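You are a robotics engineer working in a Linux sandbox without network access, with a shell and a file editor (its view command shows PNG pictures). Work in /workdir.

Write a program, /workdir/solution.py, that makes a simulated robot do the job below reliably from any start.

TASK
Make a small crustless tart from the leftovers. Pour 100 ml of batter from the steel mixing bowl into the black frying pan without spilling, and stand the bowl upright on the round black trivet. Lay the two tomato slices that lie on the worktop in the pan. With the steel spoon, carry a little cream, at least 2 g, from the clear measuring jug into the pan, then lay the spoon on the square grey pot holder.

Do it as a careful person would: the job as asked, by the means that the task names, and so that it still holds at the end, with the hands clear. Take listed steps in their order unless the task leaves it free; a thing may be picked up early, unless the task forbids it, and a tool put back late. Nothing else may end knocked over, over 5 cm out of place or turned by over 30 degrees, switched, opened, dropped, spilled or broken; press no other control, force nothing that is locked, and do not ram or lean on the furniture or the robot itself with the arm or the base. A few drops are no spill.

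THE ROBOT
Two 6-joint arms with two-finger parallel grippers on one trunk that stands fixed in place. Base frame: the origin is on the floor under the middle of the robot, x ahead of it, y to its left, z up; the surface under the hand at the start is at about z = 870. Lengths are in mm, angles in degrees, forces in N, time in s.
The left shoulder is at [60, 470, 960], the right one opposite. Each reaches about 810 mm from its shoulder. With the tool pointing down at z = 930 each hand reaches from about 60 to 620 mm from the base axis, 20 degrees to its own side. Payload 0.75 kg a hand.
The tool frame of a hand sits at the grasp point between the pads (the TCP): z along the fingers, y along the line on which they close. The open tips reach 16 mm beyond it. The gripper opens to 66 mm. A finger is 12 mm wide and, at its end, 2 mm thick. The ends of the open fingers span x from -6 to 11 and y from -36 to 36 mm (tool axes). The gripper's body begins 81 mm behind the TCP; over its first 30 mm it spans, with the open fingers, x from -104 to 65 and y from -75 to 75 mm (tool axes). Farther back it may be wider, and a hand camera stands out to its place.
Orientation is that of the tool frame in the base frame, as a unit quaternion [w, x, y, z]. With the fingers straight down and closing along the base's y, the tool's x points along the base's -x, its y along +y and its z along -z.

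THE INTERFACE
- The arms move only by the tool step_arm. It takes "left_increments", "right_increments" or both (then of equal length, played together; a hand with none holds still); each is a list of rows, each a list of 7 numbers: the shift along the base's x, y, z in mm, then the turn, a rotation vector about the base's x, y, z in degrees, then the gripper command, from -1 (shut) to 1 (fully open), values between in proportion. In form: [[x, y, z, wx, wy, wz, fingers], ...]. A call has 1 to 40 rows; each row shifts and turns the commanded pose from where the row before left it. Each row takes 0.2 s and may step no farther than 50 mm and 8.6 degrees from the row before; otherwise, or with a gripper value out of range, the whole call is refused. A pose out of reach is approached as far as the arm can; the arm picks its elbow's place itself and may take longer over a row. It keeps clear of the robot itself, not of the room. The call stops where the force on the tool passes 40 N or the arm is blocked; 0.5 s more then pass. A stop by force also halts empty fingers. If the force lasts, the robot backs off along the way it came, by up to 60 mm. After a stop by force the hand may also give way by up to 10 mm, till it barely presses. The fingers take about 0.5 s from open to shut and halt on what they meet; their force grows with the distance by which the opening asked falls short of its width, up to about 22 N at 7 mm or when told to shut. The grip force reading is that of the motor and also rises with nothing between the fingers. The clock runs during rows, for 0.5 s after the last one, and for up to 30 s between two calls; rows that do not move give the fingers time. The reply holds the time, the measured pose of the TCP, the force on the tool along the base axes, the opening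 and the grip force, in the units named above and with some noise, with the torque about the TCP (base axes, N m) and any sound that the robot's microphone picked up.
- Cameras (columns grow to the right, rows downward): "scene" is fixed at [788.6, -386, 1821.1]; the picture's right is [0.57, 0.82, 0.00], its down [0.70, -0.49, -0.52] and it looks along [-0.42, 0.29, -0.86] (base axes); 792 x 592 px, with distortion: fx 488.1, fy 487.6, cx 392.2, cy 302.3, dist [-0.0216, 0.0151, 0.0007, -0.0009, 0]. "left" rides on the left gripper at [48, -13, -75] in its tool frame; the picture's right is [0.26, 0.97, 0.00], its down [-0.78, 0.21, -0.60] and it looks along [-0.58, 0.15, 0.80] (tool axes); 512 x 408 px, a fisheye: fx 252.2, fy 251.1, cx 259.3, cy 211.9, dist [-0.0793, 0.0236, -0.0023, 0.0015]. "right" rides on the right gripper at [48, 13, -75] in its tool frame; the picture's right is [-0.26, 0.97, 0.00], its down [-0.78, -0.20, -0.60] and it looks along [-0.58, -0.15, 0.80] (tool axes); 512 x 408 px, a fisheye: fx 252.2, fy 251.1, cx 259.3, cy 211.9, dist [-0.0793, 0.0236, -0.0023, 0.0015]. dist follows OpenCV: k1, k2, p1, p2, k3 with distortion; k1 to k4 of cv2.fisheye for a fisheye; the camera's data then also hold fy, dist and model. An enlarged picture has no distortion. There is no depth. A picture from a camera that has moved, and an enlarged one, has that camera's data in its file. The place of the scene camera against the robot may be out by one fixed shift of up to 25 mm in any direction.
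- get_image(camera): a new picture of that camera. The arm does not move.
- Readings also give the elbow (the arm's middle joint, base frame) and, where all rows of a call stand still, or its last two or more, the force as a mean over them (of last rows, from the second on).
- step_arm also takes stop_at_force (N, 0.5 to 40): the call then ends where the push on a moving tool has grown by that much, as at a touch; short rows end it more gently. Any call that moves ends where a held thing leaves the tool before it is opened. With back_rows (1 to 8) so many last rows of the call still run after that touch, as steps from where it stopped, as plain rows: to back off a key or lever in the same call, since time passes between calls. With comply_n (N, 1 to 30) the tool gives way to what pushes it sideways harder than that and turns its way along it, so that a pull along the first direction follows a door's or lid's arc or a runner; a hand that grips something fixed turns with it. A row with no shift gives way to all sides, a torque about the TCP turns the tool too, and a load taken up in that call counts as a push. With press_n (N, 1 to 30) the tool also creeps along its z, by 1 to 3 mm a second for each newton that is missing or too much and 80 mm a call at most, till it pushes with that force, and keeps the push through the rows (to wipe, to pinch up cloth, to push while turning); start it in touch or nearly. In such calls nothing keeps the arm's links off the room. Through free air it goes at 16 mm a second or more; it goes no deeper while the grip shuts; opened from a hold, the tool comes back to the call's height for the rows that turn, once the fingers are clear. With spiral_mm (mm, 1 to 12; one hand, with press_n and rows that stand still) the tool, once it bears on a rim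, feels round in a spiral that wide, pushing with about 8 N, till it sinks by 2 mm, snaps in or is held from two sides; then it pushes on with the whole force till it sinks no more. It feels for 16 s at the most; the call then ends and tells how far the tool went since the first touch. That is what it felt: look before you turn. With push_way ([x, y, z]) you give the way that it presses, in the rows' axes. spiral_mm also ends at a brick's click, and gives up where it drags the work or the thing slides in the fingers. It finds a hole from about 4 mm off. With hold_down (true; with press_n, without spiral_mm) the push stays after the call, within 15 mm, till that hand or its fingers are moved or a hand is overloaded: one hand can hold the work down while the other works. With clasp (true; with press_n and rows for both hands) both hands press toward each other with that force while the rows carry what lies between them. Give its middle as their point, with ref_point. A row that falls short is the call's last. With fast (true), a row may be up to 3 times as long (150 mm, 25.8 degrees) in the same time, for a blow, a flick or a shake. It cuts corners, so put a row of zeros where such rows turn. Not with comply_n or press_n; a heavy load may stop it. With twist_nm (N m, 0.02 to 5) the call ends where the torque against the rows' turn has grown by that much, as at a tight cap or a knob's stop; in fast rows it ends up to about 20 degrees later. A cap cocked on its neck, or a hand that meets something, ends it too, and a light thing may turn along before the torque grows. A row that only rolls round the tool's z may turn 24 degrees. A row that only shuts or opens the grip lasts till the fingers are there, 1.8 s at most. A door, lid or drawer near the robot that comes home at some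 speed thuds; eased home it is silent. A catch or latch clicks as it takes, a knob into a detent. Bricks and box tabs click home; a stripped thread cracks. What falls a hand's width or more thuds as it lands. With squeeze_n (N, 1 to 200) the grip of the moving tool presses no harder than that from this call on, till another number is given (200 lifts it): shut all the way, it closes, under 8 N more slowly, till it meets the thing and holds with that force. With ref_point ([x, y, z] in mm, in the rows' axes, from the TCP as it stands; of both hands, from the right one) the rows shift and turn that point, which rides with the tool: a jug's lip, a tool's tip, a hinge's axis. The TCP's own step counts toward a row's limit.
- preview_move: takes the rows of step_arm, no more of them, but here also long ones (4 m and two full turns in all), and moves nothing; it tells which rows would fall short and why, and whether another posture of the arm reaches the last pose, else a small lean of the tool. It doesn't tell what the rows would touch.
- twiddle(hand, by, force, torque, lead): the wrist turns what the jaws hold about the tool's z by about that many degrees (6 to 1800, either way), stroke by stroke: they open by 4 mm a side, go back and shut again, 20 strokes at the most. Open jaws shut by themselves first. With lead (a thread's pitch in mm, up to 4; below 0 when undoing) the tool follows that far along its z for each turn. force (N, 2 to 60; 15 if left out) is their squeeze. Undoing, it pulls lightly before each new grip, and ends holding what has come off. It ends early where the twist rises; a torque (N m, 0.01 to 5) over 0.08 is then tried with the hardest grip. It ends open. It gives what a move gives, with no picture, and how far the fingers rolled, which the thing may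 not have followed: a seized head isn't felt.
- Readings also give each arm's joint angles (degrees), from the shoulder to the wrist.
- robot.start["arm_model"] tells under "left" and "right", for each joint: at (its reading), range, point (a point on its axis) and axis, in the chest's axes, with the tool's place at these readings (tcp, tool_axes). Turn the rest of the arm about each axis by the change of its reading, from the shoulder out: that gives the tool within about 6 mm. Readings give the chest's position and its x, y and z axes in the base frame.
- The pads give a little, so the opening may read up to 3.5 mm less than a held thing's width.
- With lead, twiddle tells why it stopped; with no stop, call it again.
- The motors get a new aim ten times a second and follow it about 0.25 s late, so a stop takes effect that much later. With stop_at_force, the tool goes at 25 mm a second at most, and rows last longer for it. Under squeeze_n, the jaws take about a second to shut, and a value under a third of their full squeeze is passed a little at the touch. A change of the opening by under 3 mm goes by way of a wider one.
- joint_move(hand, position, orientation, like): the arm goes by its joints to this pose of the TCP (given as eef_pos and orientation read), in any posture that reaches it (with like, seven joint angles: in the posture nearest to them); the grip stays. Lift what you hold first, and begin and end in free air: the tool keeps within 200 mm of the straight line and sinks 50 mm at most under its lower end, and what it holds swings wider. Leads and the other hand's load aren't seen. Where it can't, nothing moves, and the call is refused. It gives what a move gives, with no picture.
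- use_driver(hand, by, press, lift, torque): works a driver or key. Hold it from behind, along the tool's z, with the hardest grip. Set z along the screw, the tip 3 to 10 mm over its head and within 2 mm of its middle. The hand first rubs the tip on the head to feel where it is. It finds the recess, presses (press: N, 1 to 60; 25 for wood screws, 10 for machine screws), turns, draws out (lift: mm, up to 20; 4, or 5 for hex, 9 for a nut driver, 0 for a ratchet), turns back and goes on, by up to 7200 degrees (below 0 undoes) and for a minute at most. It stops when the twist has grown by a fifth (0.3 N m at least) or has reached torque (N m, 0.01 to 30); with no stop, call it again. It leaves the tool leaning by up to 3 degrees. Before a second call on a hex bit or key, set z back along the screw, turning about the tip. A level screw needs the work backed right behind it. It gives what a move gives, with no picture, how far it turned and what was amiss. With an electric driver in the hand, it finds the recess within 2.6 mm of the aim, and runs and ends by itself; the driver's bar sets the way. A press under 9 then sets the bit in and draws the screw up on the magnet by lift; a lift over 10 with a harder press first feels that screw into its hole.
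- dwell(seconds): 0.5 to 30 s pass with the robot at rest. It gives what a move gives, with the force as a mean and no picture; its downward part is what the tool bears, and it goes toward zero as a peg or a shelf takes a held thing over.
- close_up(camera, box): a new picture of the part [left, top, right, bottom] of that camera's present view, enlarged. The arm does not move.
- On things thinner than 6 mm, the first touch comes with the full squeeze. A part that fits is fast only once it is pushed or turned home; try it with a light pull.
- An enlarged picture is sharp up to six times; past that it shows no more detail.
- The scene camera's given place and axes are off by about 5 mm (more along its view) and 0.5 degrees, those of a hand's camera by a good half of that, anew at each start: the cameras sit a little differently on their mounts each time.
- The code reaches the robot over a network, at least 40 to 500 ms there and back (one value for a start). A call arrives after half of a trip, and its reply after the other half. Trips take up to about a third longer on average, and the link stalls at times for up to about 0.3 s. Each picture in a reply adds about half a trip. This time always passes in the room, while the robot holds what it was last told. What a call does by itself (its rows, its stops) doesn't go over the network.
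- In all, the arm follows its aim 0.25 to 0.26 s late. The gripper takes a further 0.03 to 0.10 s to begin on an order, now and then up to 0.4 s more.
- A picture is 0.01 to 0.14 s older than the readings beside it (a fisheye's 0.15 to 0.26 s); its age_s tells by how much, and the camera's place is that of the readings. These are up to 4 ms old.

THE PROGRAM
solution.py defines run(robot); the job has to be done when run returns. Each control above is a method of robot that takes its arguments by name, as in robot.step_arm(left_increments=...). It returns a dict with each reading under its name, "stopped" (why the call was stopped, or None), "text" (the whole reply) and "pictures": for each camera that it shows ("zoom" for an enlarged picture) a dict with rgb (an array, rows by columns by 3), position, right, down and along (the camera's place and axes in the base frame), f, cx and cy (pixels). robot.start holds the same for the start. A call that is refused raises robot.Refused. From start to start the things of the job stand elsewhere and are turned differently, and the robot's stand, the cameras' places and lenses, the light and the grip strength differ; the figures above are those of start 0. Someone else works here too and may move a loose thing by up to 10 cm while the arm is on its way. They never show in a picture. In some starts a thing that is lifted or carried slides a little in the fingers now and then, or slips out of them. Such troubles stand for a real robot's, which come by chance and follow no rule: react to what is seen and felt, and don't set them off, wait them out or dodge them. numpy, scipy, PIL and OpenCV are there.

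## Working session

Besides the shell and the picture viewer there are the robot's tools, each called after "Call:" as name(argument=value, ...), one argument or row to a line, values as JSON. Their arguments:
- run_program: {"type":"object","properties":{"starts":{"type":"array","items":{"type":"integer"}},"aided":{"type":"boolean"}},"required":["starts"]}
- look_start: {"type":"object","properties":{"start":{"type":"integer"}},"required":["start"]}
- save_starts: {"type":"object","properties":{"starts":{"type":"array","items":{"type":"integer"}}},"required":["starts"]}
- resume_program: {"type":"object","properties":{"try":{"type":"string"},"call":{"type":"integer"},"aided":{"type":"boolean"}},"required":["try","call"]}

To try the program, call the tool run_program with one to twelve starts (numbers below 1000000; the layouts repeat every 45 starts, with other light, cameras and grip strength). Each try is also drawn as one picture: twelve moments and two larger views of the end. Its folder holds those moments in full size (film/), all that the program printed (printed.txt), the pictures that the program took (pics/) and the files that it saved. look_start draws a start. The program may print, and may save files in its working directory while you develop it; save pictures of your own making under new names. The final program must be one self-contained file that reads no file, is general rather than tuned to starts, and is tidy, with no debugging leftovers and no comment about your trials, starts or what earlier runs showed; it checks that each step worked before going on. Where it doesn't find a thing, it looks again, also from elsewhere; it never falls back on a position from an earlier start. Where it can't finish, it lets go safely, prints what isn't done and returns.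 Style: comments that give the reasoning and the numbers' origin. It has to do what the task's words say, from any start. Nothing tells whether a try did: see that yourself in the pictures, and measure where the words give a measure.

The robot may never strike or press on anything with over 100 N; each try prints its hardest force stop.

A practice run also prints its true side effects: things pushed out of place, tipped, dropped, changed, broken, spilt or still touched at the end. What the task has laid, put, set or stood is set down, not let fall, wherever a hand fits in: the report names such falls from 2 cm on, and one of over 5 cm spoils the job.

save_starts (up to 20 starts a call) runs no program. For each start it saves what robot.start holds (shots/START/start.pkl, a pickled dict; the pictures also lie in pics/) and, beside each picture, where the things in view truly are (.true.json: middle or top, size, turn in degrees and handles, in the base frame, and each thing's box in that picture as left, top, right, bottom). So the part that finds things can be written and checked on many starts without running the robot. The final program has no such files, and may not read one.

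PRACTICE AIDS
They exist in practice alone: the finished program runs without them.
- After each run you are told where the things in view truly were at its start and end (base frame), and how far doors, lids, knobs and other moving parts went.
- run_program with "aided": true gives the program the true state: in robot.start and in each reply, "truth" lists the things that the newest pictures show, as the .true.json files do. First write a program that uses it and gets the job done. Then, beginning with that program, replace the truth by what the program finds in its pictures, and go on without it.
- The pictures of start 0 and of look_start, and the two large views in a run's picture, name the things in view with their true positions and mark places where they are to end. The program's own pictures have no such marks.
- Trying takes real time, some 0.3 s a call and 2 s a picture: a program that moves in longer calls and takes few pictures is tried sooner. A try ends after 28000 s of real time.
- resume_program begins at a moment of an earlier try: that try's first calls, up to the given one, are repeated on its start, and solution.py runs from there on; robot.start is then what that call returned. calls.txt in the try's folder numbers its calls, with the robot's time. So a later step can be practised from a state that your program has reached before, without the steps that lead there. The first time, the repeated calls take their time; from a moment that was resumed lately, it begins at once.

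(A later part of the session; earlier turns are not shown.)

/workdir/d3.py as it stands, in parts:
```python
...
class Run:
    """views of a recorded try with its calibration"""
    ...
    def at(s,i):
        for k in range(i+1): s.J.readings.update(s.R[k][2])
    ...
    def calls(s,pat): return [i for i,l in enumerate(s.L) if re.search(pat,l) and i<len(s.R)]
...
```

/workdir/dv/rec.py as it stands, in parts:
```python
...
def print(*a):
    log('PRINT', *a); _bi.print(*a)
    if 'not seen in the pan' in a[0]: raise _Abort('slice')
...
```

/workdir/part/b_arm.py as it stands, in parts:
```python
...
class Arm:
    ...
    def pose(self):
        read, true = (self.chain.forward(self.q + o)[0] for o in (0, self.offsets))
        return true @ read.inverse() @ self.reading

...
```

Call:
run_program(
  starts=[252,256,241,245],
  aided=true,
)

```text
start 252: the program ran to its end; ended at 169 s after 112 calls; force stops 0; side effects: tomato slice is still touched; picture: runs/047_start252/film.png
truly, at the start (base frame, mm): steel mixing bowl middle [396.0, -321.0, 922.0], turned 72.0 degrees; frying pan middle [628.0, -30.0, 913.0], turned 0.0 degrees; trivet middle [650.0, -290.0, 879.0], turned -90.0 degrees; tomato slice middle [347.0, -120.0, 873.0], turned 54.0 degrees; tomato slice middle [356.0, 14.0, 873.0], turned 108.0 degrees; steel spoon middle [394.0, 146.0, 881.0], turned -1.0 degrees; measuring jug middle [490.0, 216.0, 942.0], turned -90.0 degrees; pot holder middle [444.0, 431.0, 876.0], turned 76.0 degrees
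truly, at the end (base frame, mm): steel mixing bowl middle [396.0, -321.0, 922.0], turned 72.0 degrees; frying pan middle [628.0, -30.0, 913.0], turned 0.0 degrees; trivet middle [650.0, -290.0, 879.0], turned -90.0 degrees; tomato slice middle [347.0, -120.0, 873.0], turned 54.0 degrees; tomato slice middle [355.0, 6.0, 895.0], turned 113.0 degrees; steel spoon middle [394.0, 146.0, 881.0], turned -1.0 degrees; measuring jug middle [490.0, 216.0, 942.0], turned -90.0 degrees; pot holder middle [444.0, 431.0, 876.0], turned 76.0 degrees; right base cupboard door middle [319.0, -18.0, 491.0], turned to 0.0 degrees (shut 0.0, open 108.0)
truly, parts that move: top worktop drawer slides from 0 (shut) to 475 (open) mm: 0 at the start, 0 to 0 on the way, 0 at the end; right base cupboard door turns from 0 (shut) to 108 (open) degrees: 0 at the start, 0 to 0 on the way, 0 at the end
TAKE 0 8 38.9
TAKE 1 8 47.0
TAKE 0 3 38.9

start 256: the program ran to its end; ended at 174 s after 117 calls; force stops 0; side effects: tomato slice is still touched; picture: runs/047_start256/film.png
truly, at the start (base frame, mm): steel mixing bowl middle [361.0, -406.0, 922.0], turned 95.0 degrees; frying pan middle [578.0, -30.0, 913.0], turned 0.0 degrees; trivet middle [668.0, -285.0, 879.0], turned -174.0 degrees; tomato slice middle [274.0, -105.0, 873.0], turned 128.0 degrees; tomato slice middle [279.0, 69.0, 873.0], turned -137.0 degrees; steel spoon middle [344.0, 146.0, 881.0], turned -1.0 degrees; measuring jug middle [440.0, 216.0, 942.0], turned -90.0 degrees; pot holder middle [347.0, 454.0, 876.0], turned 12.0 degrees
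truly, at the end (base frame, mm): steel mixing bowl middle [361.0, -406.0, 922.0], turned 95.0 degrees; frying pan middle [578.0, -30.0, 913.0], turned 0.0 degrees; trivet middle [668.0, -285.0, 879.0], turned -174.0 degrees; tomato slice middle [274.0, -105.0, 873.0], turned 127.0 degrees; tomato slice middle [278.0, 66.0, 895.0], turned -138.0 degrees; steel spoon middle [344.0, 146.0, 881.0], turned -1.0 degrees; measuring jug middle [440.0, 216.0, 942.0], turned -90.0 degrees; pot holder middle [347.0, 454.0, 876.0], turned 12.0 degrees; right base cupboard door middle [269.0, -18.0, 491.0], turned to 0.0 degrees (shut 0.0, open 108.0)
truly, parts that move: top worktop drawer slides from 0 (shut) to 475 (open) mm: 0 at the start, 0 to 0 on the way, 0 at the end; right base cupboard door turns from 0 (shut) to 108 (open) degrees: 0 at the start, 0 to 0 on the way, 0 at the end
TAKE 0 8 39.3
TAKE 1 8 47.2
TAKE 0 3 39.1

start 241: the program ran to its end; ended at 195 s after 108 calls; force stops 0; side effects: none; picture: runs/047_start241/film.png
truly, at the start (base frame, mm): steel mixing bowl middle [344.0, -413.0, 922.0], turned 85.0 degrees; frying pan middle [578.0, -30.0, 913.0], turned 0.0 degrees; trivet middle [600.0, -290.0, 879.0], turned -90.0 degrees; tomato slice middle [292.0, -196.0, 873.0], turned 165.0 degrees; tomato slice middle [257.0, -57.0, 873.0], turned 64.0 degrees; steel spoon middle [344.0, 146.0, 881.0], turned -1.0 degrees; measuring jug middle [440.0, 216.0, 942.0], turned -90.0 degrees; pot holder middle [392.0, 421.0, 876.0], turned 71.0 degrees
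truly, at the end (base frame, mm): steel mixing bowl middle [344.0, -413.0, 922.0], turned 85.0 degrees; frying pan middle [578.0, -30.0, 913.0], turned 0.0 degrees; trivet middle [600.0, -290.0, 879.0], turned -90.0 degrees; tomato slice middle [290.0, -191.0, 873.0], turned 166.0 degrees; tomato slice middle [257.0, -56.0, 873.0], turned 64.0 degrees; steel spoon middle [344.0, 146.0, 881.0], turned -1.0 degrees; measuring jug middle [440.0, 216.0, 942.0], turned -90.0 degrees; pot holder middle [392.0, 421.0, 876.0], turned 71.0 degrees
truly, parts that move: top worktop drawer slides from 0 (shut) to 475 (open) mm: 0 at the start, 0 to 0 on the way, 0 at the end; right base cupboard door turns from 0 (shut) to 108 (open) degrees: 0 at the start, 0 to 0 on the way, 0 at the end; second worktop drawer slides from 0 (shut) to 475 (open) mm: 0 at the start, 0 to 0 on the way, 0 at the end
TAKE 0 8 46.8
TAKE 1 8 39.0
Trouble: an opening of 64.4 mm is no hold on the tomato slice.

start 245: the program ran to its end; ended at 153 s after 116 calls; force stops 0; side effects: tomato slice is still touched; picture: runs/047_start245/film.png
truly, at the start (base frame, mm): steel mixing bowl middle [424.0, -307.0, 922.0], turned -92.0 degrees; frying pan middle [678.0, -30.0, 913.0], turned 0.0 degrees; trivet middle [700.0, -290.0, 879.0], turned -90.0 degrees; tomato slice middle [388.0, -58.0, 873.0], turned -165.0 degrees; tomato slice middle [390.0, 78.0, 873.0], turned 92.0 degrees; steel spoon middle [444.0, 146.0, 881.0], turned -1.0 degrees; measuring jug middle [540.0, 216.0, 942.0], turned -90.0 degrees; pot holder middle [456.0, 501.0, 876.0], turned 18.0 degrees
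truly, at the end (base frame, mm): steel mixing bowl middle [424.0, -307.0, 922.0], turned -92.0 degrees; frying pan middle [678.0, -30.0, 913.0], turned 0.0 degrees; trivet middle [700.0, -290.0, 879.0], turned -90.0 degrees; tomato slice middle [387.0, -61.0, 891.0], turned -173.0 degrees; tomato slice middle [392.0, 79.0, 873.0], turned 87.0 degrees; steel spoon middle [444.0, 146.0, 881.0], turned -1.0 degrees; measuring jug middle [540.0, 216.0, 942.0], turned -90.0 degrees; pot holder middle [456.0, 501.0, 876.0], turned 18.0 degrees; right base cupboard door middle [369.0, -18.0, 491.0], turned to 0.0 degrees (shut 0.0, open 108.0)
truly, parts that move: top worktop drawer slides from 0 (shut) to 475 (open) mm: 0 at the start, 0 to 0 on the way, 0 at the end; kitchen scale tare button slides from 0 (shut) to 2 (open) mm: -0 at the start, -0 to -0 on the way, -0 at the end; right base cupboard door turns from 0 (shut) to 108 (open) degrees: 0 at the start, 0 to 0 on the way, 0 at the end
TAKE 0 8 46.9
TAKE 1 8 39.0
TAKE 0 3 47.0
```

```bash
cd /workdir; for d in runs/047_start* ; do echo "== $d"; grep -B3 -A0 "take_slice/take/grip" $d/log.txt | grep -v '^--' | sed -e 's/[a-z_\/]*take_slice\///' | cut -d' ' -f2- ; done | grep -v "settle"
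```

```text
== runs/047_start241
t96.9/156 _run_module_as_main/_run_code/<module>touch_down/shift r1 [ 296.9 -197.6 888. ] lag -1,5,-11 F 2,-4,17 w65.5
t98.0/158 _run_module_as_main/_run_code/<module>touch_down/shift r1 [ 296.9 -197.5 887.9] lag -1,6,-15 F 1,-5,28 w65.5
t99.2/160 _run_module_as_main/_run_code/<module>touch_down/shift r1 [ 296.5 -198. 888.1] lag 0,6,-7 F 0,-7,4 w65.5
t100.6/162 _run_module_as_main/_run_code/<module>take/grip r1 [ 295.1 -196.9 888. ] lag 1,5,-7 F 0,-4,3 w57.3
t102.5/165 _run_module_as_main/_run_code/<module>take/grip r1 [ 294.6 -196.4 888. ] lag 1,5,-7 F -3,-6,3 w46.8
t133.3/224 _run_module_as_main/_run_code/<module>touch_down/shift r1 [261. -57.8 889.1] lag 2,4,-7 F 3,4,7 w65.5
t134.5/226 _run_module_as_main/_run_code/<module>touch_down/shift r1 [261.2 -57.8 888.6] lag 2,4,-11 F 1,4,18 w65.5
t135.6/228 _run_module_as_main/_run_code/<module>touch_down/shift r1 [261. -58. 888.7] lag 2,4,-3 F 0,-2,1 w65.5
t137.0/231 _run_module_as_main/_run_code/<module>take/grip r1 [260.7 -59.5 888.4] lag 2,6,-3 F -2,-6,2 w59.7
t139.6/236 _run_module_as_main/_run_code/<module>take/grip r1 [262.1 -60.2 888.7] lag 1,6,-3 F -1,-3,1 w39.0
t171.3/274 _run_module_as_main/_run_code/<module>touch_down/shift r1 [ 296.2 -191.7 887.8] lag 0,4,-12 F 4,4,18 w65.9
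t172.4/275 _run_module_as_main/_run_code/<module>touch_down/shift r1 [ 296.1 -191.7 887.9] lag -1,4,-16 F 0,-1,26 w65.9
t173.6/276 _run_module_as_main/_run_code/<module>touch_down/shift r1 [ 296.1 -191.8 887.9] lag -1,4,-13 F -3,0,16 w65.9
t179.5/280 _run_module_as_main/_run_code/<module>take/grip r1 [ 296.3 -192.1 887.9] lag -1,4,-13 F -2,-3,14 w64.4
t185.5/286 _run_module_as_main/_run_code/<module>take/grip r1 [ 296.4 -192.1 888. ] lag -1,4,-13 F -2,-4,13 w64.4
== runs/047_start245
t77.5/127 _run_module_as_main/_run_code/<module>touch_down/shift r1 [383.5 -63.1 887.3] lag 2,4,-8 F 0,2,10 w66.0
t78.2/129 _run_module_as_main/_run_code/<module>touch_down/shift r1 [383.6 -63.1 887.2] lag 2,4,-12 F 1,1,15 w65.9
t79.0/130 _run_module_as_main/_run_code/<module>touch_down/shift r1 [383.3 -63.4 887.3] lag 2,4,-4 F -6,-7,-1 w66.0
t80.0/131 _run_module_as_main/_run_code/<module>take/grip r1 [382.7 -63.5 887.4] lag 3,4,-4 F 0,-1,3 w58.1
t81.5/135 _run_module_as_main/_run_code/<module>take/grip r1 [381.8 -62.9 887.4] lag 4,4,-4 F -6,-6,2 w46.9
t112.5/188 _run_module_as_main/_run_code/<module>touch_down/shift r1 [385.6 71.9 886.8] lag 2,5,0 F 5,10,9 w65.9
t113.4/190 _run_module_as_main/_run_code/<module>touch_down/shift r1 [385.9 72.1 886.8] lag 2,5,-4 F 5,12,13 w65.8
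t114.2/191 _run_module_as_main/_run_code/<module>touch_down/shift r1 [385.1 71.5 886.9] lag 3,6,4 F -8,-14,0 w65.9
t115.3/192 _run_module_as_main/_run_code/<module>take/grip r1 [384.3 71.6 887.2] lag 4,6,4 F -4,-7,0 w63.4
t117.7/196 _run_module_as_main/_run_code/<module>take/grip r1 [383.7 70.1 886.9] lag 4,7,4 F -4,-5,2 w39.0
t147.3/250 _run_module_as_main/_run_code/<module>touch_down/shift r1 [385.7 -61.1 887.3] lag 2,6,-8 F 1,2,9 w66.0
t148.1/251 _run_module_as_main/_run_code/<module>touch_down/shift r1 [386.1 -60.9 887.3] lag 1,6,-12 F 2,2,14 w65.9
t148.9/251 _run_module_as_main/_run_code/<module>touch_down/shift r1 [386. -61. 887.3] lag 1,6,-9 F -2,-2,11 w65.9
t149.8/252 _run_module_as_main/_run_code/<module>take/grip r1 [387.3 -61.7 887.5] lag 0,7,-10 F -2,-5,8 w59.1
t151.6/254 _run_module_as_main/_run_code/<module>take/grip r1 [386.4 -61.1 887.4] lag 1,6,-9 F -3,-4,6 w47.0
== runs/047_start252
t90.4/146 _run_module_as_main/_run_code/<module>touch_down/shift r1 [351.5 12.2 887.8] lag 4,2,6 F 8,15,3 w66.1
t91.3/147 _run_module_as_main/_run_code/<module>touch_down/shift r1 [351.3 12.1 887.1] lag 5,2,3 F 9,20,11 w66.1
t92.3/148 _run_module_as_main/_run_code/<module>touch_down/shift r1 [351.4 10.5 887.1] lag 4,4,11 F -3,-6,-3 w66.1
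t93.4/149 _run_module_as_main/_run_code/<module>take/grip r1 [351.6 9.6 889.3] lag 4,4,9 F -6,-9,-4 w58.0
t95.5/152 _run_module_as_main/_run_code/<module>take/grip r1 [351.8 9.6 888.8] lag 4,4,9 F 1,3,0 w38.9
t124.2/203 _run_module_as_main/_run_code/<module>touch_down/shift r1 [ 343.8 -122.1 886. ] lag 0,2,-10 F 2,1,12 w65.8
t125.1/204 _run_module_as_main/_run_code/<module>touch_down/shift r1 [ 343.8 -122.1 885.9] lag -1,2,-14 F 2,3,19 w65.8
t126.0/206 _run_module_as_main/_run_code/<module>touch_down/shift r1 [ 343.6 -122.4 886. ] lag 0,3,-6 F -2,-6,2 w66.1
t127.2/207 _run_module_as_main/_run_code/<module>take/grip r1 [ 342.7 -122.1 886.4] lag 1,2,-7 F -4,-6,1 w60.3
t129.1/211 _run_module_as_main/_run_code/<module>take/grip r1 [ 341.8 -122.1 886. ] lag 1,2,-6 F -3,-3,3 w47.0
t161.1/261 _run_module_as_main/_run_code/<module>touch_down/shift r1 [354.2 9.7 887.1] lag 0,2,-7 F 3,8,12 w66.1
t162.1/261 _run_module_as_main/_run_code/<module>touch_down/shift r1 [354.2 9.8 887. ] lag 0,2,-11 F 7,15,18 w66.1
t163.0/262 _run_module_as_main/_run_code/<module>touch_down/shift r1 [354.2 9.8 887. ] lag 0,2,-8 F 1,3,11 w66.1
t164.3/263 _run_module_as_main/_run_code/<module>take/grip r1 [354. 8.3 886.7] lag 0,3,-7 F -2,-5,8 w58.6
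t167.3/266 _run_module_as_main/_run_code/<module>take/grip r1 [354.1 8.1 886.7] lag 0,4,-7 F -1,-4,8 w39.1
== runs/047_start256
t90.0/147 _run_module_as_main/_run_code/<module>touch_down/shift r1 [278.7 67.6 885.9] lag 2,2,-3 F 4,13,13 w65.9
t90.9/148 _run_module_as_main/_run_code/<module>touch_down/shift r1 [278.6 67.5 885.8] lag 1,2,-7 F 7,17,15 w65.9
t91.9/149 _run_module_as_main/_run_code/<module>touch_down/shift r1 [278.7 67.1 885.7] lag 2,3,1 F -4,-10,-2 w65.9
t93.1/150 _run_module_as_main/_run_code/<module>take/grip r1 [277.9 66.5 885.9] lag 2,3,1 F -2,-5,1 w58.0
t95.5/153 _run_module_as_main/_run_code/<module>take/grip r1 [277. 66.2 885.7] lag 3,4,1 F -2,-7,2 w39.3
t130.5/215 _run_module_as_main/_run_code/<module>touch_down/shift r1 [ 270.3 -106.8 886.6] lag 1,1,-9 F 3,2,7 w65.9
t131.5/216 _run_module_as_main/_run_code/<module>touch_down/shift r1 [ 270.4 -106.4 886.1] lag 1,1,-12 F 1,3,19 w65.7
t132.5/218 _run_module_as_main/_run_code/<module>touch_down/shift r1 [ 270.3 -106.5 885.9] lag 2,1,-4 F -2,-3,2 w65.7
t134.5/221 _run_module_as_main/_run_code/<module>take/grip r1 [ 271. -107.5 886.3] lag 1,2,-4 F 0,1,2 w60.1
t136.3/225 _run_module_as_main/_run_code/<module>take/grip r1 [ 269.3 -106.7 886.1] lag 3,1,-4 F -2,-1,3 w47.2
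t166.2/267 _run_module_as_main/_run_code/<module>touch_down/shift r1 [279.4 66.7 885.9] lag 2,4,-5 F 3,10,11 w65.9
t167.2/267 _run_module_as_main/_run_code/<module>touch_down/shift r1 [279.4 66.9 885.9] lag 2,4,-9 F 4,7,15 w65.7
t168.2/268 _run_module_as_main/_run_code/<module>touch_down/shift r1 [279.4 66.9 885.9] lag 2,4,-6 F -1,-7,8 w65.9
t169.4/269 _run_module_as_main/_run_code/<module>take/grip r1 [277.2 67.7 885.8] lag 5,3,-5 F -7,-18,4 w58.2
t172.2/272 _run_module_as_main/_run_code/<module>take/grip r1 [275.8 68.7 885.7] lag 6,2,-5 F -3,-3,7 w39.1
```

```bash
cd /workdir; grep -n -B7 -A3 "STOP" runs/046_start249/log.txt | sed -e "s/\[('stops.*//" | cut -c1-170; grep -n -B14 "can't reach" runs/046_start226/log.txt | cut -c1-150; grep -h WHITE runs/046_start*/log.txt | awk '{printf $2" "}'; for d in runs/046_start*; do tail -3 $d/log.txt | grep -o "^#[0-9]* t[0-9./]*"; grep "^#" $d/log.txt | tail -1 | cut -d' ' -f1-2; done | tr '\n' ' '
```

```text
337-#274 t442.5/936 carry_cream/carry l21 [ 617.8 296.1 1022.5] lag 6,1,6 F -21,5,-8 w2.7
338-#275 t443.6/939 carry_cream/carry/touch_down/settle l1 [ 619.5 295.7 1021.9] lag 4,1,1 F -1,0,4 w2.7
339-#276 t444.8/941 carry_cream/carry/touch_down/settle l2 [ 620.3 296.8 1020.4] lag 3,-1,-9 F -17,5,0 w2.7
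340-#277 t446.0/945 carry_cream/carry/touch_down/settle l2 [ 620.2 296.9 1020.3] lag 1,-4,-19 F -15,6,6 w2.9
341-#278 t447.3/947 carry_cream/carry/touch_down/settle l2 [ 620.7 296.7 1020.3] lag -1,-6,-29 F -19,9,11 w2.9
342-#279 t448.5/950 carry_cream/carry/touch_down/settle l2 [ 621.1 296.5 1020.4] lag -3,-9,-40 F 4,3,26 w2.9
343-#280 t449.7/952 carry_cream/carry/touch_down/settle l2 [ 621.9 296.2 1020.2] lag -7,-11,-50 F 12,3,35 w2.9
344:#281 t451.0/954 carry_cream/carry/touch_down/shift l1 [ 621.9 295.9 1020.2] lag -9,-11,-54 F -4,1,-4 w2.9 STOP stopped in row 1 (left hand): the force on the tool pas
345-PRINT Trouble: the left arm was stopped in row 1 (left hand): the force on the tool passed its limit at 40 N (the readings are from after the stop); the commanded pos
346-#282 t452.0/957 recover/grip l1 [ 621.7 295.9 1020.4] lag 0,0,0 F -4,2,-3 w2.9 
347-#283 t453.2/959 recover/put_back/carry/settle l2 [ 624.5 294.2 1021.8] lag 2,0,-7 F -21,6,-4 w2.9 
348-#284 t454.2/962 recover/put_back/carry/settle l1 [ 626.6 294.3 1021.7] lag 1,1,-13 F -18,5,-1 w2.9 
349-#285 t455.3/964 recover/put_back/carry/settle l1 [ 628.4 294.3 1020.6] lag -1,1,-19 F 2,1,12 w2.9 
350-#286 t456.3/967 recover/put_back/carry/settle l1 [ 628. 294.9 1020.2] lag -3,0,-24 F 11,-2,18 w2.9 
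351-#287 t461.4/980 recover/put_back/carry l21 [ 502. 277.7 1020.9] lag -7,-13,-24 F -7,14,9 w2.9 
352-#288 t462.4/982 recover/put_back/carry/touch_down/settle l1 [ 501.9 277.5 1021. ] lag -7,-12,-29 F 0,8,18 w2.9 
353-#289 t463.7/984 recover/put_back/carry/touch_down/settle l2 [ 501.5 274.2 1020.8] lag -13,-22,-40 F 2,9,27 w2.7 
354:#290 t465.1/987 recover/put_back/carry/touch_down/settle l2 [ 502.2 271.4 1020.9] lag -20,-29,-50 F 5,-4,3 w2.7 STOP stopped in row 2 (left hand): the force on the to
355-PRINT Trouble: the left arm was stopped in row 2 (left hand): the force on the tool passed its limit at 40 N (the readings are from after the stop); the commanded pos
356-#291 t466.2/989 recover/grip l1 [ 502.1 271.5 1020.8] lag 0,0,0 F 4,-3,2 w2.7 
357-#292 t467.4/992 recover/put_back/carry/settle l2 [ 504.5 273.3 1022. ] lag 2,0,-7 F -16,10,-4 w2.7 
289-#234 t302.1/683 carry_cream/take_spoon/shift l4 [331.1 150. 886.5] lag -1,-4,0 F 8,-11,-1 w5.3
290-#235 t303.5/686 carry_cream/take_spoon/shift l4 [303.1 150.4 886.3] lag -1,-2,-1 F 8,-10,0 w5.3
291-#236 t307.5/694 carry_cream/take_spoon/rise l17 [ 301.8 150.1 1071.3] lag 1,0,9 F 0,0,-10 w5.9
292-#237 t310.5/700 carry_cream/pass_spoon/ease l12 [ 277.2 111.3 1092.8] lag 3,-1,-3 F -6,18,-11 w5.9
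293-#238 t311.3/702 carry_cream/pass_spoon/settle l1 [ 277.3 111.1 1092.7] lag 3,-1,-3 F -6,16,-10 w5.9
294-#239 t313.3/705 carry_cream/pass_spoon/grip r1 [ 59.2 -220.8 1121.5] lag 1,1,-1 F 0,1,0 w43.9
295-#240 t317.6/712 carry_cream/pass_spoon/swing r15 [ 269.8 -108.2 1235.6] lag -1,2,-4 F -3,-1,5 w43.2
296-#241 t319.2/717 carry_cream/pass_spoon/swing r0 [ 266.4 -114.8 1362.4] lag 12,5,-131 F 1,4,8 w43.2
297-#242 t322.0/722 carry_cream/pass_spoon/swing r11 [ 96.3 -13.9 1124.9] lag 0,0,4 F 7,-12,-4 w43.2
298-#243 t/724 carry_cream/pass_spoon/check_spoon/look ['scene']
299-HELD spoon
300-#244 t/726 carry_cream/pass_spoon/check_spoon/look ['left']
301-#245 t/727 carry_cream/pass_spoon/check_spoon/look ['right']
302-TRACK 0.29 [ 1.2 2.7 0.1 0. 5.9 -0.4]
303:PRINT Trouble: the right arm can't reach [ 133. 22. 1135.].
4.78 5.52 5.02 5.52 4.86 5.31 4.99 5.35 4.57 5.15 4.79 5.35 4.88 5.42 5.02 5.37 4.86 5.21 4.93 5.23 4.75 5.46 4.97 5.46 4.80 5.38 5.06 5.57 4.66 5.18 4.84 5.18 3.78 5.35 4.68 5.34 #400 t/1497 #389 t/1658 #386 t/1445 #483 t/1434 #390 t/1686 #373 t/1726 #397 t/1512 #436 t/1708 #345 t521.7/1075 #346 t524.4/1079 #346 t524.4/1079 #165 t265.3/557 #166 t268.1/560 #166 t268.1/560 #384 t/1662 #372 t/1525 
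```

```bash
cd /workdir; sed -n 322,337p runs/046_start249/log.txt | sed -e "s/\[('stops.*//" | cut -c1-140; sed -n 357,425p runs/046_start249/log.txt | sed -e "s/\[('stops.*//" | grep -v "look" | cut -c1-130; cat > t48.py <<'E'
from d3 import *
r=Run('046_start226'); r.at(242); J=r.J; a=J.right
print(a.q+a.offsets, a.offsets, a.chain.__dict__.keys())
print([ (k,v) for k,v in a.chain.__dict__.items() if 'lim' in k or 'rang' in k or k in('low','high')])
for i in r.calls('pass_spoon/settle r|pass_spoon/swing r'): r.at(i); print(i,a.q, a.pose.p)
E
python t48.py; sed -n '/^class Chain/,$p' part/a_geom.py
```

```text
#261 t/895 carry_cream/moved/look ['scene']
HELD spoon
#262 t423.6/897 carry_cream/moved/look/wait [0.5]
#263 t/899 carry_cream/moved/look ['left']
#264 t425.4/901 carry_cream/moved/look/wait [0.5]
#265 t/903 carry_cream/moved/look ['right']
FIND pan v3 0.24 [590.7 -28.3] g-0.0
#266 t427.5/906 carry_cream/settle l4 [ 478.4 244.7 1033.4] lag 4,2,-2 F 4,-5,5 w50.2
#267 t429.5/908 carry_cream/settle l6 [ 494.7 265.4 1001.2] lag 5,2,-6 F 2,-3,7 w50.2
#268 t430.6/910 carry_cream/settle l1 [495.7 264.9 996.4] lag 5,2,-6 F -1,0,6 w50.2
#269 t432.2/913 carry_cream/take/grip l1 [496.8 265.3 995.3] lag 4,1,-4 F 0,0,5 w12.4
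#270 t433.4/915 carry_cream/take/grip l1 [497. 264.8 995.3] lag 3,2,-4 F 1,-3,8 w4.5
#271 t435.1/919 carry_cream/carry/settle l4 [ 495.9 264.7 1001.8] lag 6,2,7 F -16,12,-10 w4.6
#272 t436.4/922 carry_cream/carry/settle l2 [ 497. 264.2 1008.7] lag 6,3,13 F -10,8,-13 w4.6
#273 t437.4/924 carry_cream/carry/settle l1 [ 498.4 263.8 1009.6] lag 4,4,19 F 12,-9,-4 w4.6
#274 t442.5/936 carry_cream/carry l21 [ 617.8 296.1 1022.5] lag 6,1,6 F -21,5,-8 w2.7
#292 t467.4/992 recover/put_back/carry/settle l2 [ 504.5 273.3 1022. ] lag 2,0,-7 F -16,10,-4 w2.7 
#293 t468.4/994 recover/put_back/carry/settle l1 [ 505.8 273.6 1021.8] lag 2,0,-14 F -17,9,3 w2.7 
#294 t469.4/997 recover/put_back/carry/settle l1 [ 507.1 272.9 1020.7] lag 1,1,-19 F -18,9,7 w2.9 
#295 t471.6/1001 recover/put_back/carry l7 [ 505.6 273.1 1020.7] lag -8,-8,-19 F 15,-4,20 w2.7 
#296 t472.7/1003 recover/put_back/carry/touch_down/settle l1 [ 505.2 273.2 1020.6] lag -7,-8,-24 F 12,-7,24 w2.7 
#297 t474.0/1006 recover/put_back/carry/touch_down/settle l2 [ 503.2 273.3 1020.4] lag -15,-17,-34 F 16,0,28 w2.7 
#298 t475.1/1008 recover/put_back/carry/touch_down/settle l2 [ 500.7 272.1 1020.7] lag -20,-25,-45 F 14,4,34 w2.9 
#299 t476.4/1011 recover/put_back/carry/touch_down/settle l2 [ 492.9 264. 1018.6] lag -17,-24,-48 F -4,15,29 w3.4 
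#300 t477.4/1013 recover/put_back/carry/touch_down/settle l1 [ 492.2 262.7 1018.5] lag -13,-22,-48 F -11,20,25 w3.4 
#301 t478.4/1016 recover/put_back/carry/touch_down/settle l1 [ 493.3 261.9 1018.6] lag -11,-19,-49 F -14,19,25 w3.4 
#302 t479.6/1019 recover/put_back/carry/touch_down/shift l1 [ 495.7 262.2 1018.3] lag -13,-18,-52 F -2,10,35 w3.3 
#303 t481.6/1023 recover/put_back/carry/touch_down/relax l6 [ 496.1 263. 1018.4] lag 0,-1,3 F -2,3,-5 w2.7 
#304 t482.9/1026 recover/put_back/release/grip l1 [ 495.8 263.1 1018.4] lag 0,-1,3 F 4,-2,0 w9.4 
#305 t484.1/1028 recover/put_back/release/grip l1 [ 495.8 263.3 1018.5] lag 0,-1,3 F 10,-7,4 w42.4 
#306 t486.9/1033 recover/put_back/shift l10 [ 458.1 217.7 1105.3] lag 0,0,-3 F -13,15,-10 w42.4 
#307 t491.9/1042 recover/put_back/park/swing l21 [ 61.6 215.6 1122.1] lag -2,5,-3 F 3,-10,9 w42.4 
#308 t492.9/1043 recover/grip r1 [ 494. -225.6 1092.9] lag 0,1,12 F 0,0,0 w1.9 
#309 t494.1/1045 carry_cream/ease r1 [ 494. -225.6 1092.9] lag 0,0,12 F 3,0,0 w1.9 
HELD spoon
FIND jug v1 0.77 [543.2 233. ] g-0.0
#311 t495.9/1051 carry_cream/approach/grip l1 [ 60.2 216.5 1121.5] lag 0,4,-2 F 2,-7,6 w50.4 
#312 t500.9/1061 carry_cream/approach/travel/swing l21 [ 463. 227.7 1096.5] lag 3,1,-5 F -15,14,-10 w50.4 
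#313 t502.4/1063 carry_cream/approach/travel/settle l3 [ 465.6 227.6 1066.1] lag 0,1,-4 F 6,-6,6 w50.4 
#314 t503.4/1065 carry_cream/approach/travel/settle l1 [ 465.9 228.2 1061.7] lag 0,2,-4 F 5,-7,6 w50.4 
HELD spoon
FIND jug v2 0.36 [546.2 232.3] g0.0
HELD spoon
FIND pan v3 0.24 [590.9 -28.6] g-0.0
#323 t511.3/1087 carry_cream/settle l4 [ 480.8 243.4 1034.4] lag 1,2,-6 F 5,-5,5 w50.4 
#324 t513.4/1090 carry_cream/settle l6 [ 496.4 265.2 1000.4] lag 2,1,-8 F 2,-2,6 w50.4 
#325 t514.4/1092 carry_cream/settle l1 [498.5 266.5 996.2] lag 1,-1,-7 F -5,5,2 w50.4 
#326 t515.7/1095 carry_cream/take/grip l1 [499. 266.2 995.7] lag 1,-1,-6 F -8,7,1 w12.4 
#327 t517.1/1098 carry_cream/take/grip l1 [499.1 266.2 995.9] lag 1,-1,-7 F -4,4,3 w4.5 
#328 t518.7/1102 carry_cream/carry/settle l4 [ 497.9 266.1 1002.8] lag 4,2,4 F -16,11,-11 w4.6 
#329 t519.9/1105 carry_cream/carry/settle l2 [ 500.2 268. 1006.4] lag 3,1,13 F -9,6,-13 w4.6 
#330 t520.9/1107 carry_cream/carry/settle l1 [ 501.1 267.1 1009.4] lag 1,1,18 F -4,3,-14 w4.6 
#331 t525.9/1118 carry_cream/carry l21 [ 617.2 295.7 1019.4] lag 3,-1,8 F -22,4,-12 w4.3 
#332 t527.0/1121 carry_cream/carry/touch_down/settle l1 [ 618.5 294.6 1019.4] lag 2,0,3 F -1,-2,2 w4.5 
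#333 t528.0/1123 carry_cream/carry/touch_down/settle l1 [ 617.9 296.6 1009.9] lag 2,-3,4 F 2,1,1 w4.5 
#334 t529.0/1125 carry_cream/carry/touch_down/settle l1 [ 617.2 293.9 1007.4] lag 2,-3,6 F -9,4,-5 w4.5 
#335 t530.0/1127 carry_cream/carry/touch_down/settle l1 [ 617.2 293.8 1007. ] lag 3,-3,9 F -20,7,-13 w4.5 
#336 t531.0/1129 carry_cream/carry/touch_down/settle l1 [ 617.5 293.7 1008.1] lag 3,-2,11 F -21,5,-11 w4.5 
#337 t532.0/1131 carry_cream/carry/touch_down/shift l1 [ 617.6 293.1 1008.4] lag 3,-2,7 F -6,1,-2 w4.5 
#338 t533.0/1133 carry_cream/carry/touch_down/shift l1 [ 618.2 292.8 1007.1] lag 2,-1,4 F 2,0,1 w4.5 
#339 t534.0/1136 carry_cream/carry/touch_down/shift l1 [ 617.6 292.8 1002.4] lag 2,0,5 F 1,-1,2 w4.5 
#340 t535.0/1138 carry_cream/carry/touch_down/shift l1 [618.4 294.8 998.1] lag 2,-2,5 F 13,-2,7 w3.9 
#341 t536.0/1140 carry_cream/carry/touch_down/shift l1 [618.5 295. 998. ] lag 1,-3,1 F 9,-1,9 w3.8 
#342 t537.0/1142 carry_cream/carry/touch_down/relax l1 [614.9 296. 996.6] lag 4,0,4 F -17,3,-7 w3.8 
#343 t542.8/1155 carry_cream/tip l25 [ 590.7 180.5 1032.2] lag 1,-2,5 F -21,19,-10 w3.8 
#344 t544.2/1158 carry_cream/tip l3 [ 589.2 173.4 1031.8] lag 0,-2,5 F -20,21,-10 w3.8 
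#345 t545.4/1161 carry_cream/tip l2 [ 588.3 169.6 1031.1] lag 0,-2,5 F -22,23,-10 w3.8 
#346 t547.2/1165 carry_cream/scoop r5 [ 492.4 -196.3 1006.4] lag 1,2,4 F 3,-1,4 w1.9 
HELD spoon HELD jug
TRACK 0.45 [ 2.4 -2.4 -2. 0. 0.8 -2.2]
#349 t549.7/1175 carry_cream/scoop/settle r2 [ 495.4 -189.6 1018.4] lag 2,2,23 F -5,-1,0 w1.9 
#350 t550.9/1178 carry_cream/scoop/settle r2 [ 496.9 -188.6 1029. ] lag 1,0,28 F 0,0,-4 w1.9 
#351 t552.0/1181 carry_cream/scoop/settle r1 [ 496.6 -188.9 1036.5] lag 0,-1,25 F 12,3,0 w1.9 
[ 109.8    3.7  103.4   97.6  -72.  -166.3] [-1.6 -0.1 -0.2  4.   1.   0.6] dict_keys(['at', 'points', 'axes', 'tool', 'shoulder', 'low', 'high'])
[('low', array([-173., -102.,   18., -173., -103., -173.])), ('high', array([173.,  68., 176., 173., 124., 173.]))]
240 [ 60.8 -24.6 108.1  -0.5  22.4 -94.5] [ 269.8 -108.2 1235.6]
241 [ 61.7 -24.5 110.2  -2.6 -20.5 -92.2] [ 266.4 -114.8 1362.4]
242 [ 111.4    3.8  103.6   93.6  -73.  -166.9] [  96.3  -13.9 1124.9]
256 [ 61.9 -24.9 110.3  -4.7  19.5 -90. ] [ 268.5 -107.  1228.6]
257 [ 61.6 -24.9 110.5  -4.  -20.3 -90.5] [ 264.2 -115.6 1362.4]
258 [ 111.1    3.8  103.6   93.4  -72.8 -167.1] [  97.9  -13.2 1125.2]
262 [ 104.6    6.1  100.2   94.8  -66.3 -169.7] [ 133.3   10.1 1119.7]
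263 [ 104.3    6.1   99.3   95.1  -65.2 -170.7] [ 132.7   14.8 1123.6]
264 [ 104.3    6.1   99.2   94.8  -65.5 -169.8] [ 133.4   14.4 1125. ]
265 [ 104.3    6.1   99.2   94.8  -65.5 -170.2] [ 133.3   14.4 1125.2]
266 [ 104.3    6.1   99.2   94.8  -65.5 -170.5] [ 133.3   14.3 1125.3]
267 [ 104.3    6.1   99.2   95.1  -65.9 -170.5] [ 134.    13.2 1124.9]
268 [  98.6    8.5   96.8   93.2  -60.5 -169.5] [ 170.8   31.7 1123.2]
269 [  98.2   10.2   95.9   93.1  -59.9 -169.6] [ 171.8   40.  1114.8]
362 [  96.2    7.   103.4   87.   -53.3 -164.1] [ 177.8   31.8 1102.6]
363 [  96.4    7.1  102.4   86.5  -53.7 -164.1] [ 177.3   34.4 1109.5]
class Chain:
    """Kinematics of one arm, from the model that the robot gives of itself."""

    JOINTS = [0, 1, 3, 4, 5, 6]  # the third of the seven readings is no joint

    def __init__(self, start, side):
        model = start["arm_model"][side]
        chest = Pose(start["chest position"], np.array(start["chest axes"]).T)
        self.at = np.array(model["at"])[self.JOINTS]
        self.points = chest @ np.array(model["point"])[self.JOINTS]
        self.axes = unit(np.array(model["axis"])[self.JOINTS] @ chest.R.T)
        tool = Rotation.from_matrix(chest.R @ np.array(model["tool_axes"]).T)
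        self.tool = Pose(chest @ model["tcp"], tool.as_matrix())
        self.shoulder = self.points[1]
        # At a joint's stop the robot silently resets its commanded pose, so
        # keep off the stops. The elbow is stretched out at a reading of 11.
        self.low, self.high = (np.array(model["range"])[self.JOINTS] + [2, -2]).T
        self.low[2] = 18

    def forward(self, q):
        """The tool's pose, and its step for one degree of each joint."""
        R, t, points, directions = np.eye(3), np.zeros(3), [], []
        turns = spin(self.axes * (q - self.at)[:, None])
        for point, axis, turn in zip(self.points, self.axes, turns):
            points.append(R @ point + t)
            directions.append(R @ axis)
            t, R = t + R @ (point - turn @ point), R @ turn
        tool = Pose(t, R) @ self.tool
        shifts = np.radians(np.cross(directions, tool.p - points))
        return tool, np.hstack([shifts, directions]).T

    def solve(self, pose, q):
        """Joint angles near q for the pose, and by how many mm they miss it."""
        scale = np.repeat([1, 3.5], 3)  # a degree is 3.5 mm at the wrist
        for _ in range(30):
            tool, jacobian = self.forward(q)
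            miss, J = scale * tool.step_to(pose), scale[:, None] * jacobian
            change = J.T @ np.linalg.solve(J @ J.T + 0.01 * np.eye(6), miss)
            if norm(miss) < 0.05:
                break
            change *= min(1, 20 / np.abs(change).max())
            q = np.clip(q + change, self.low, self.high)
        return q, norm(miss)
```

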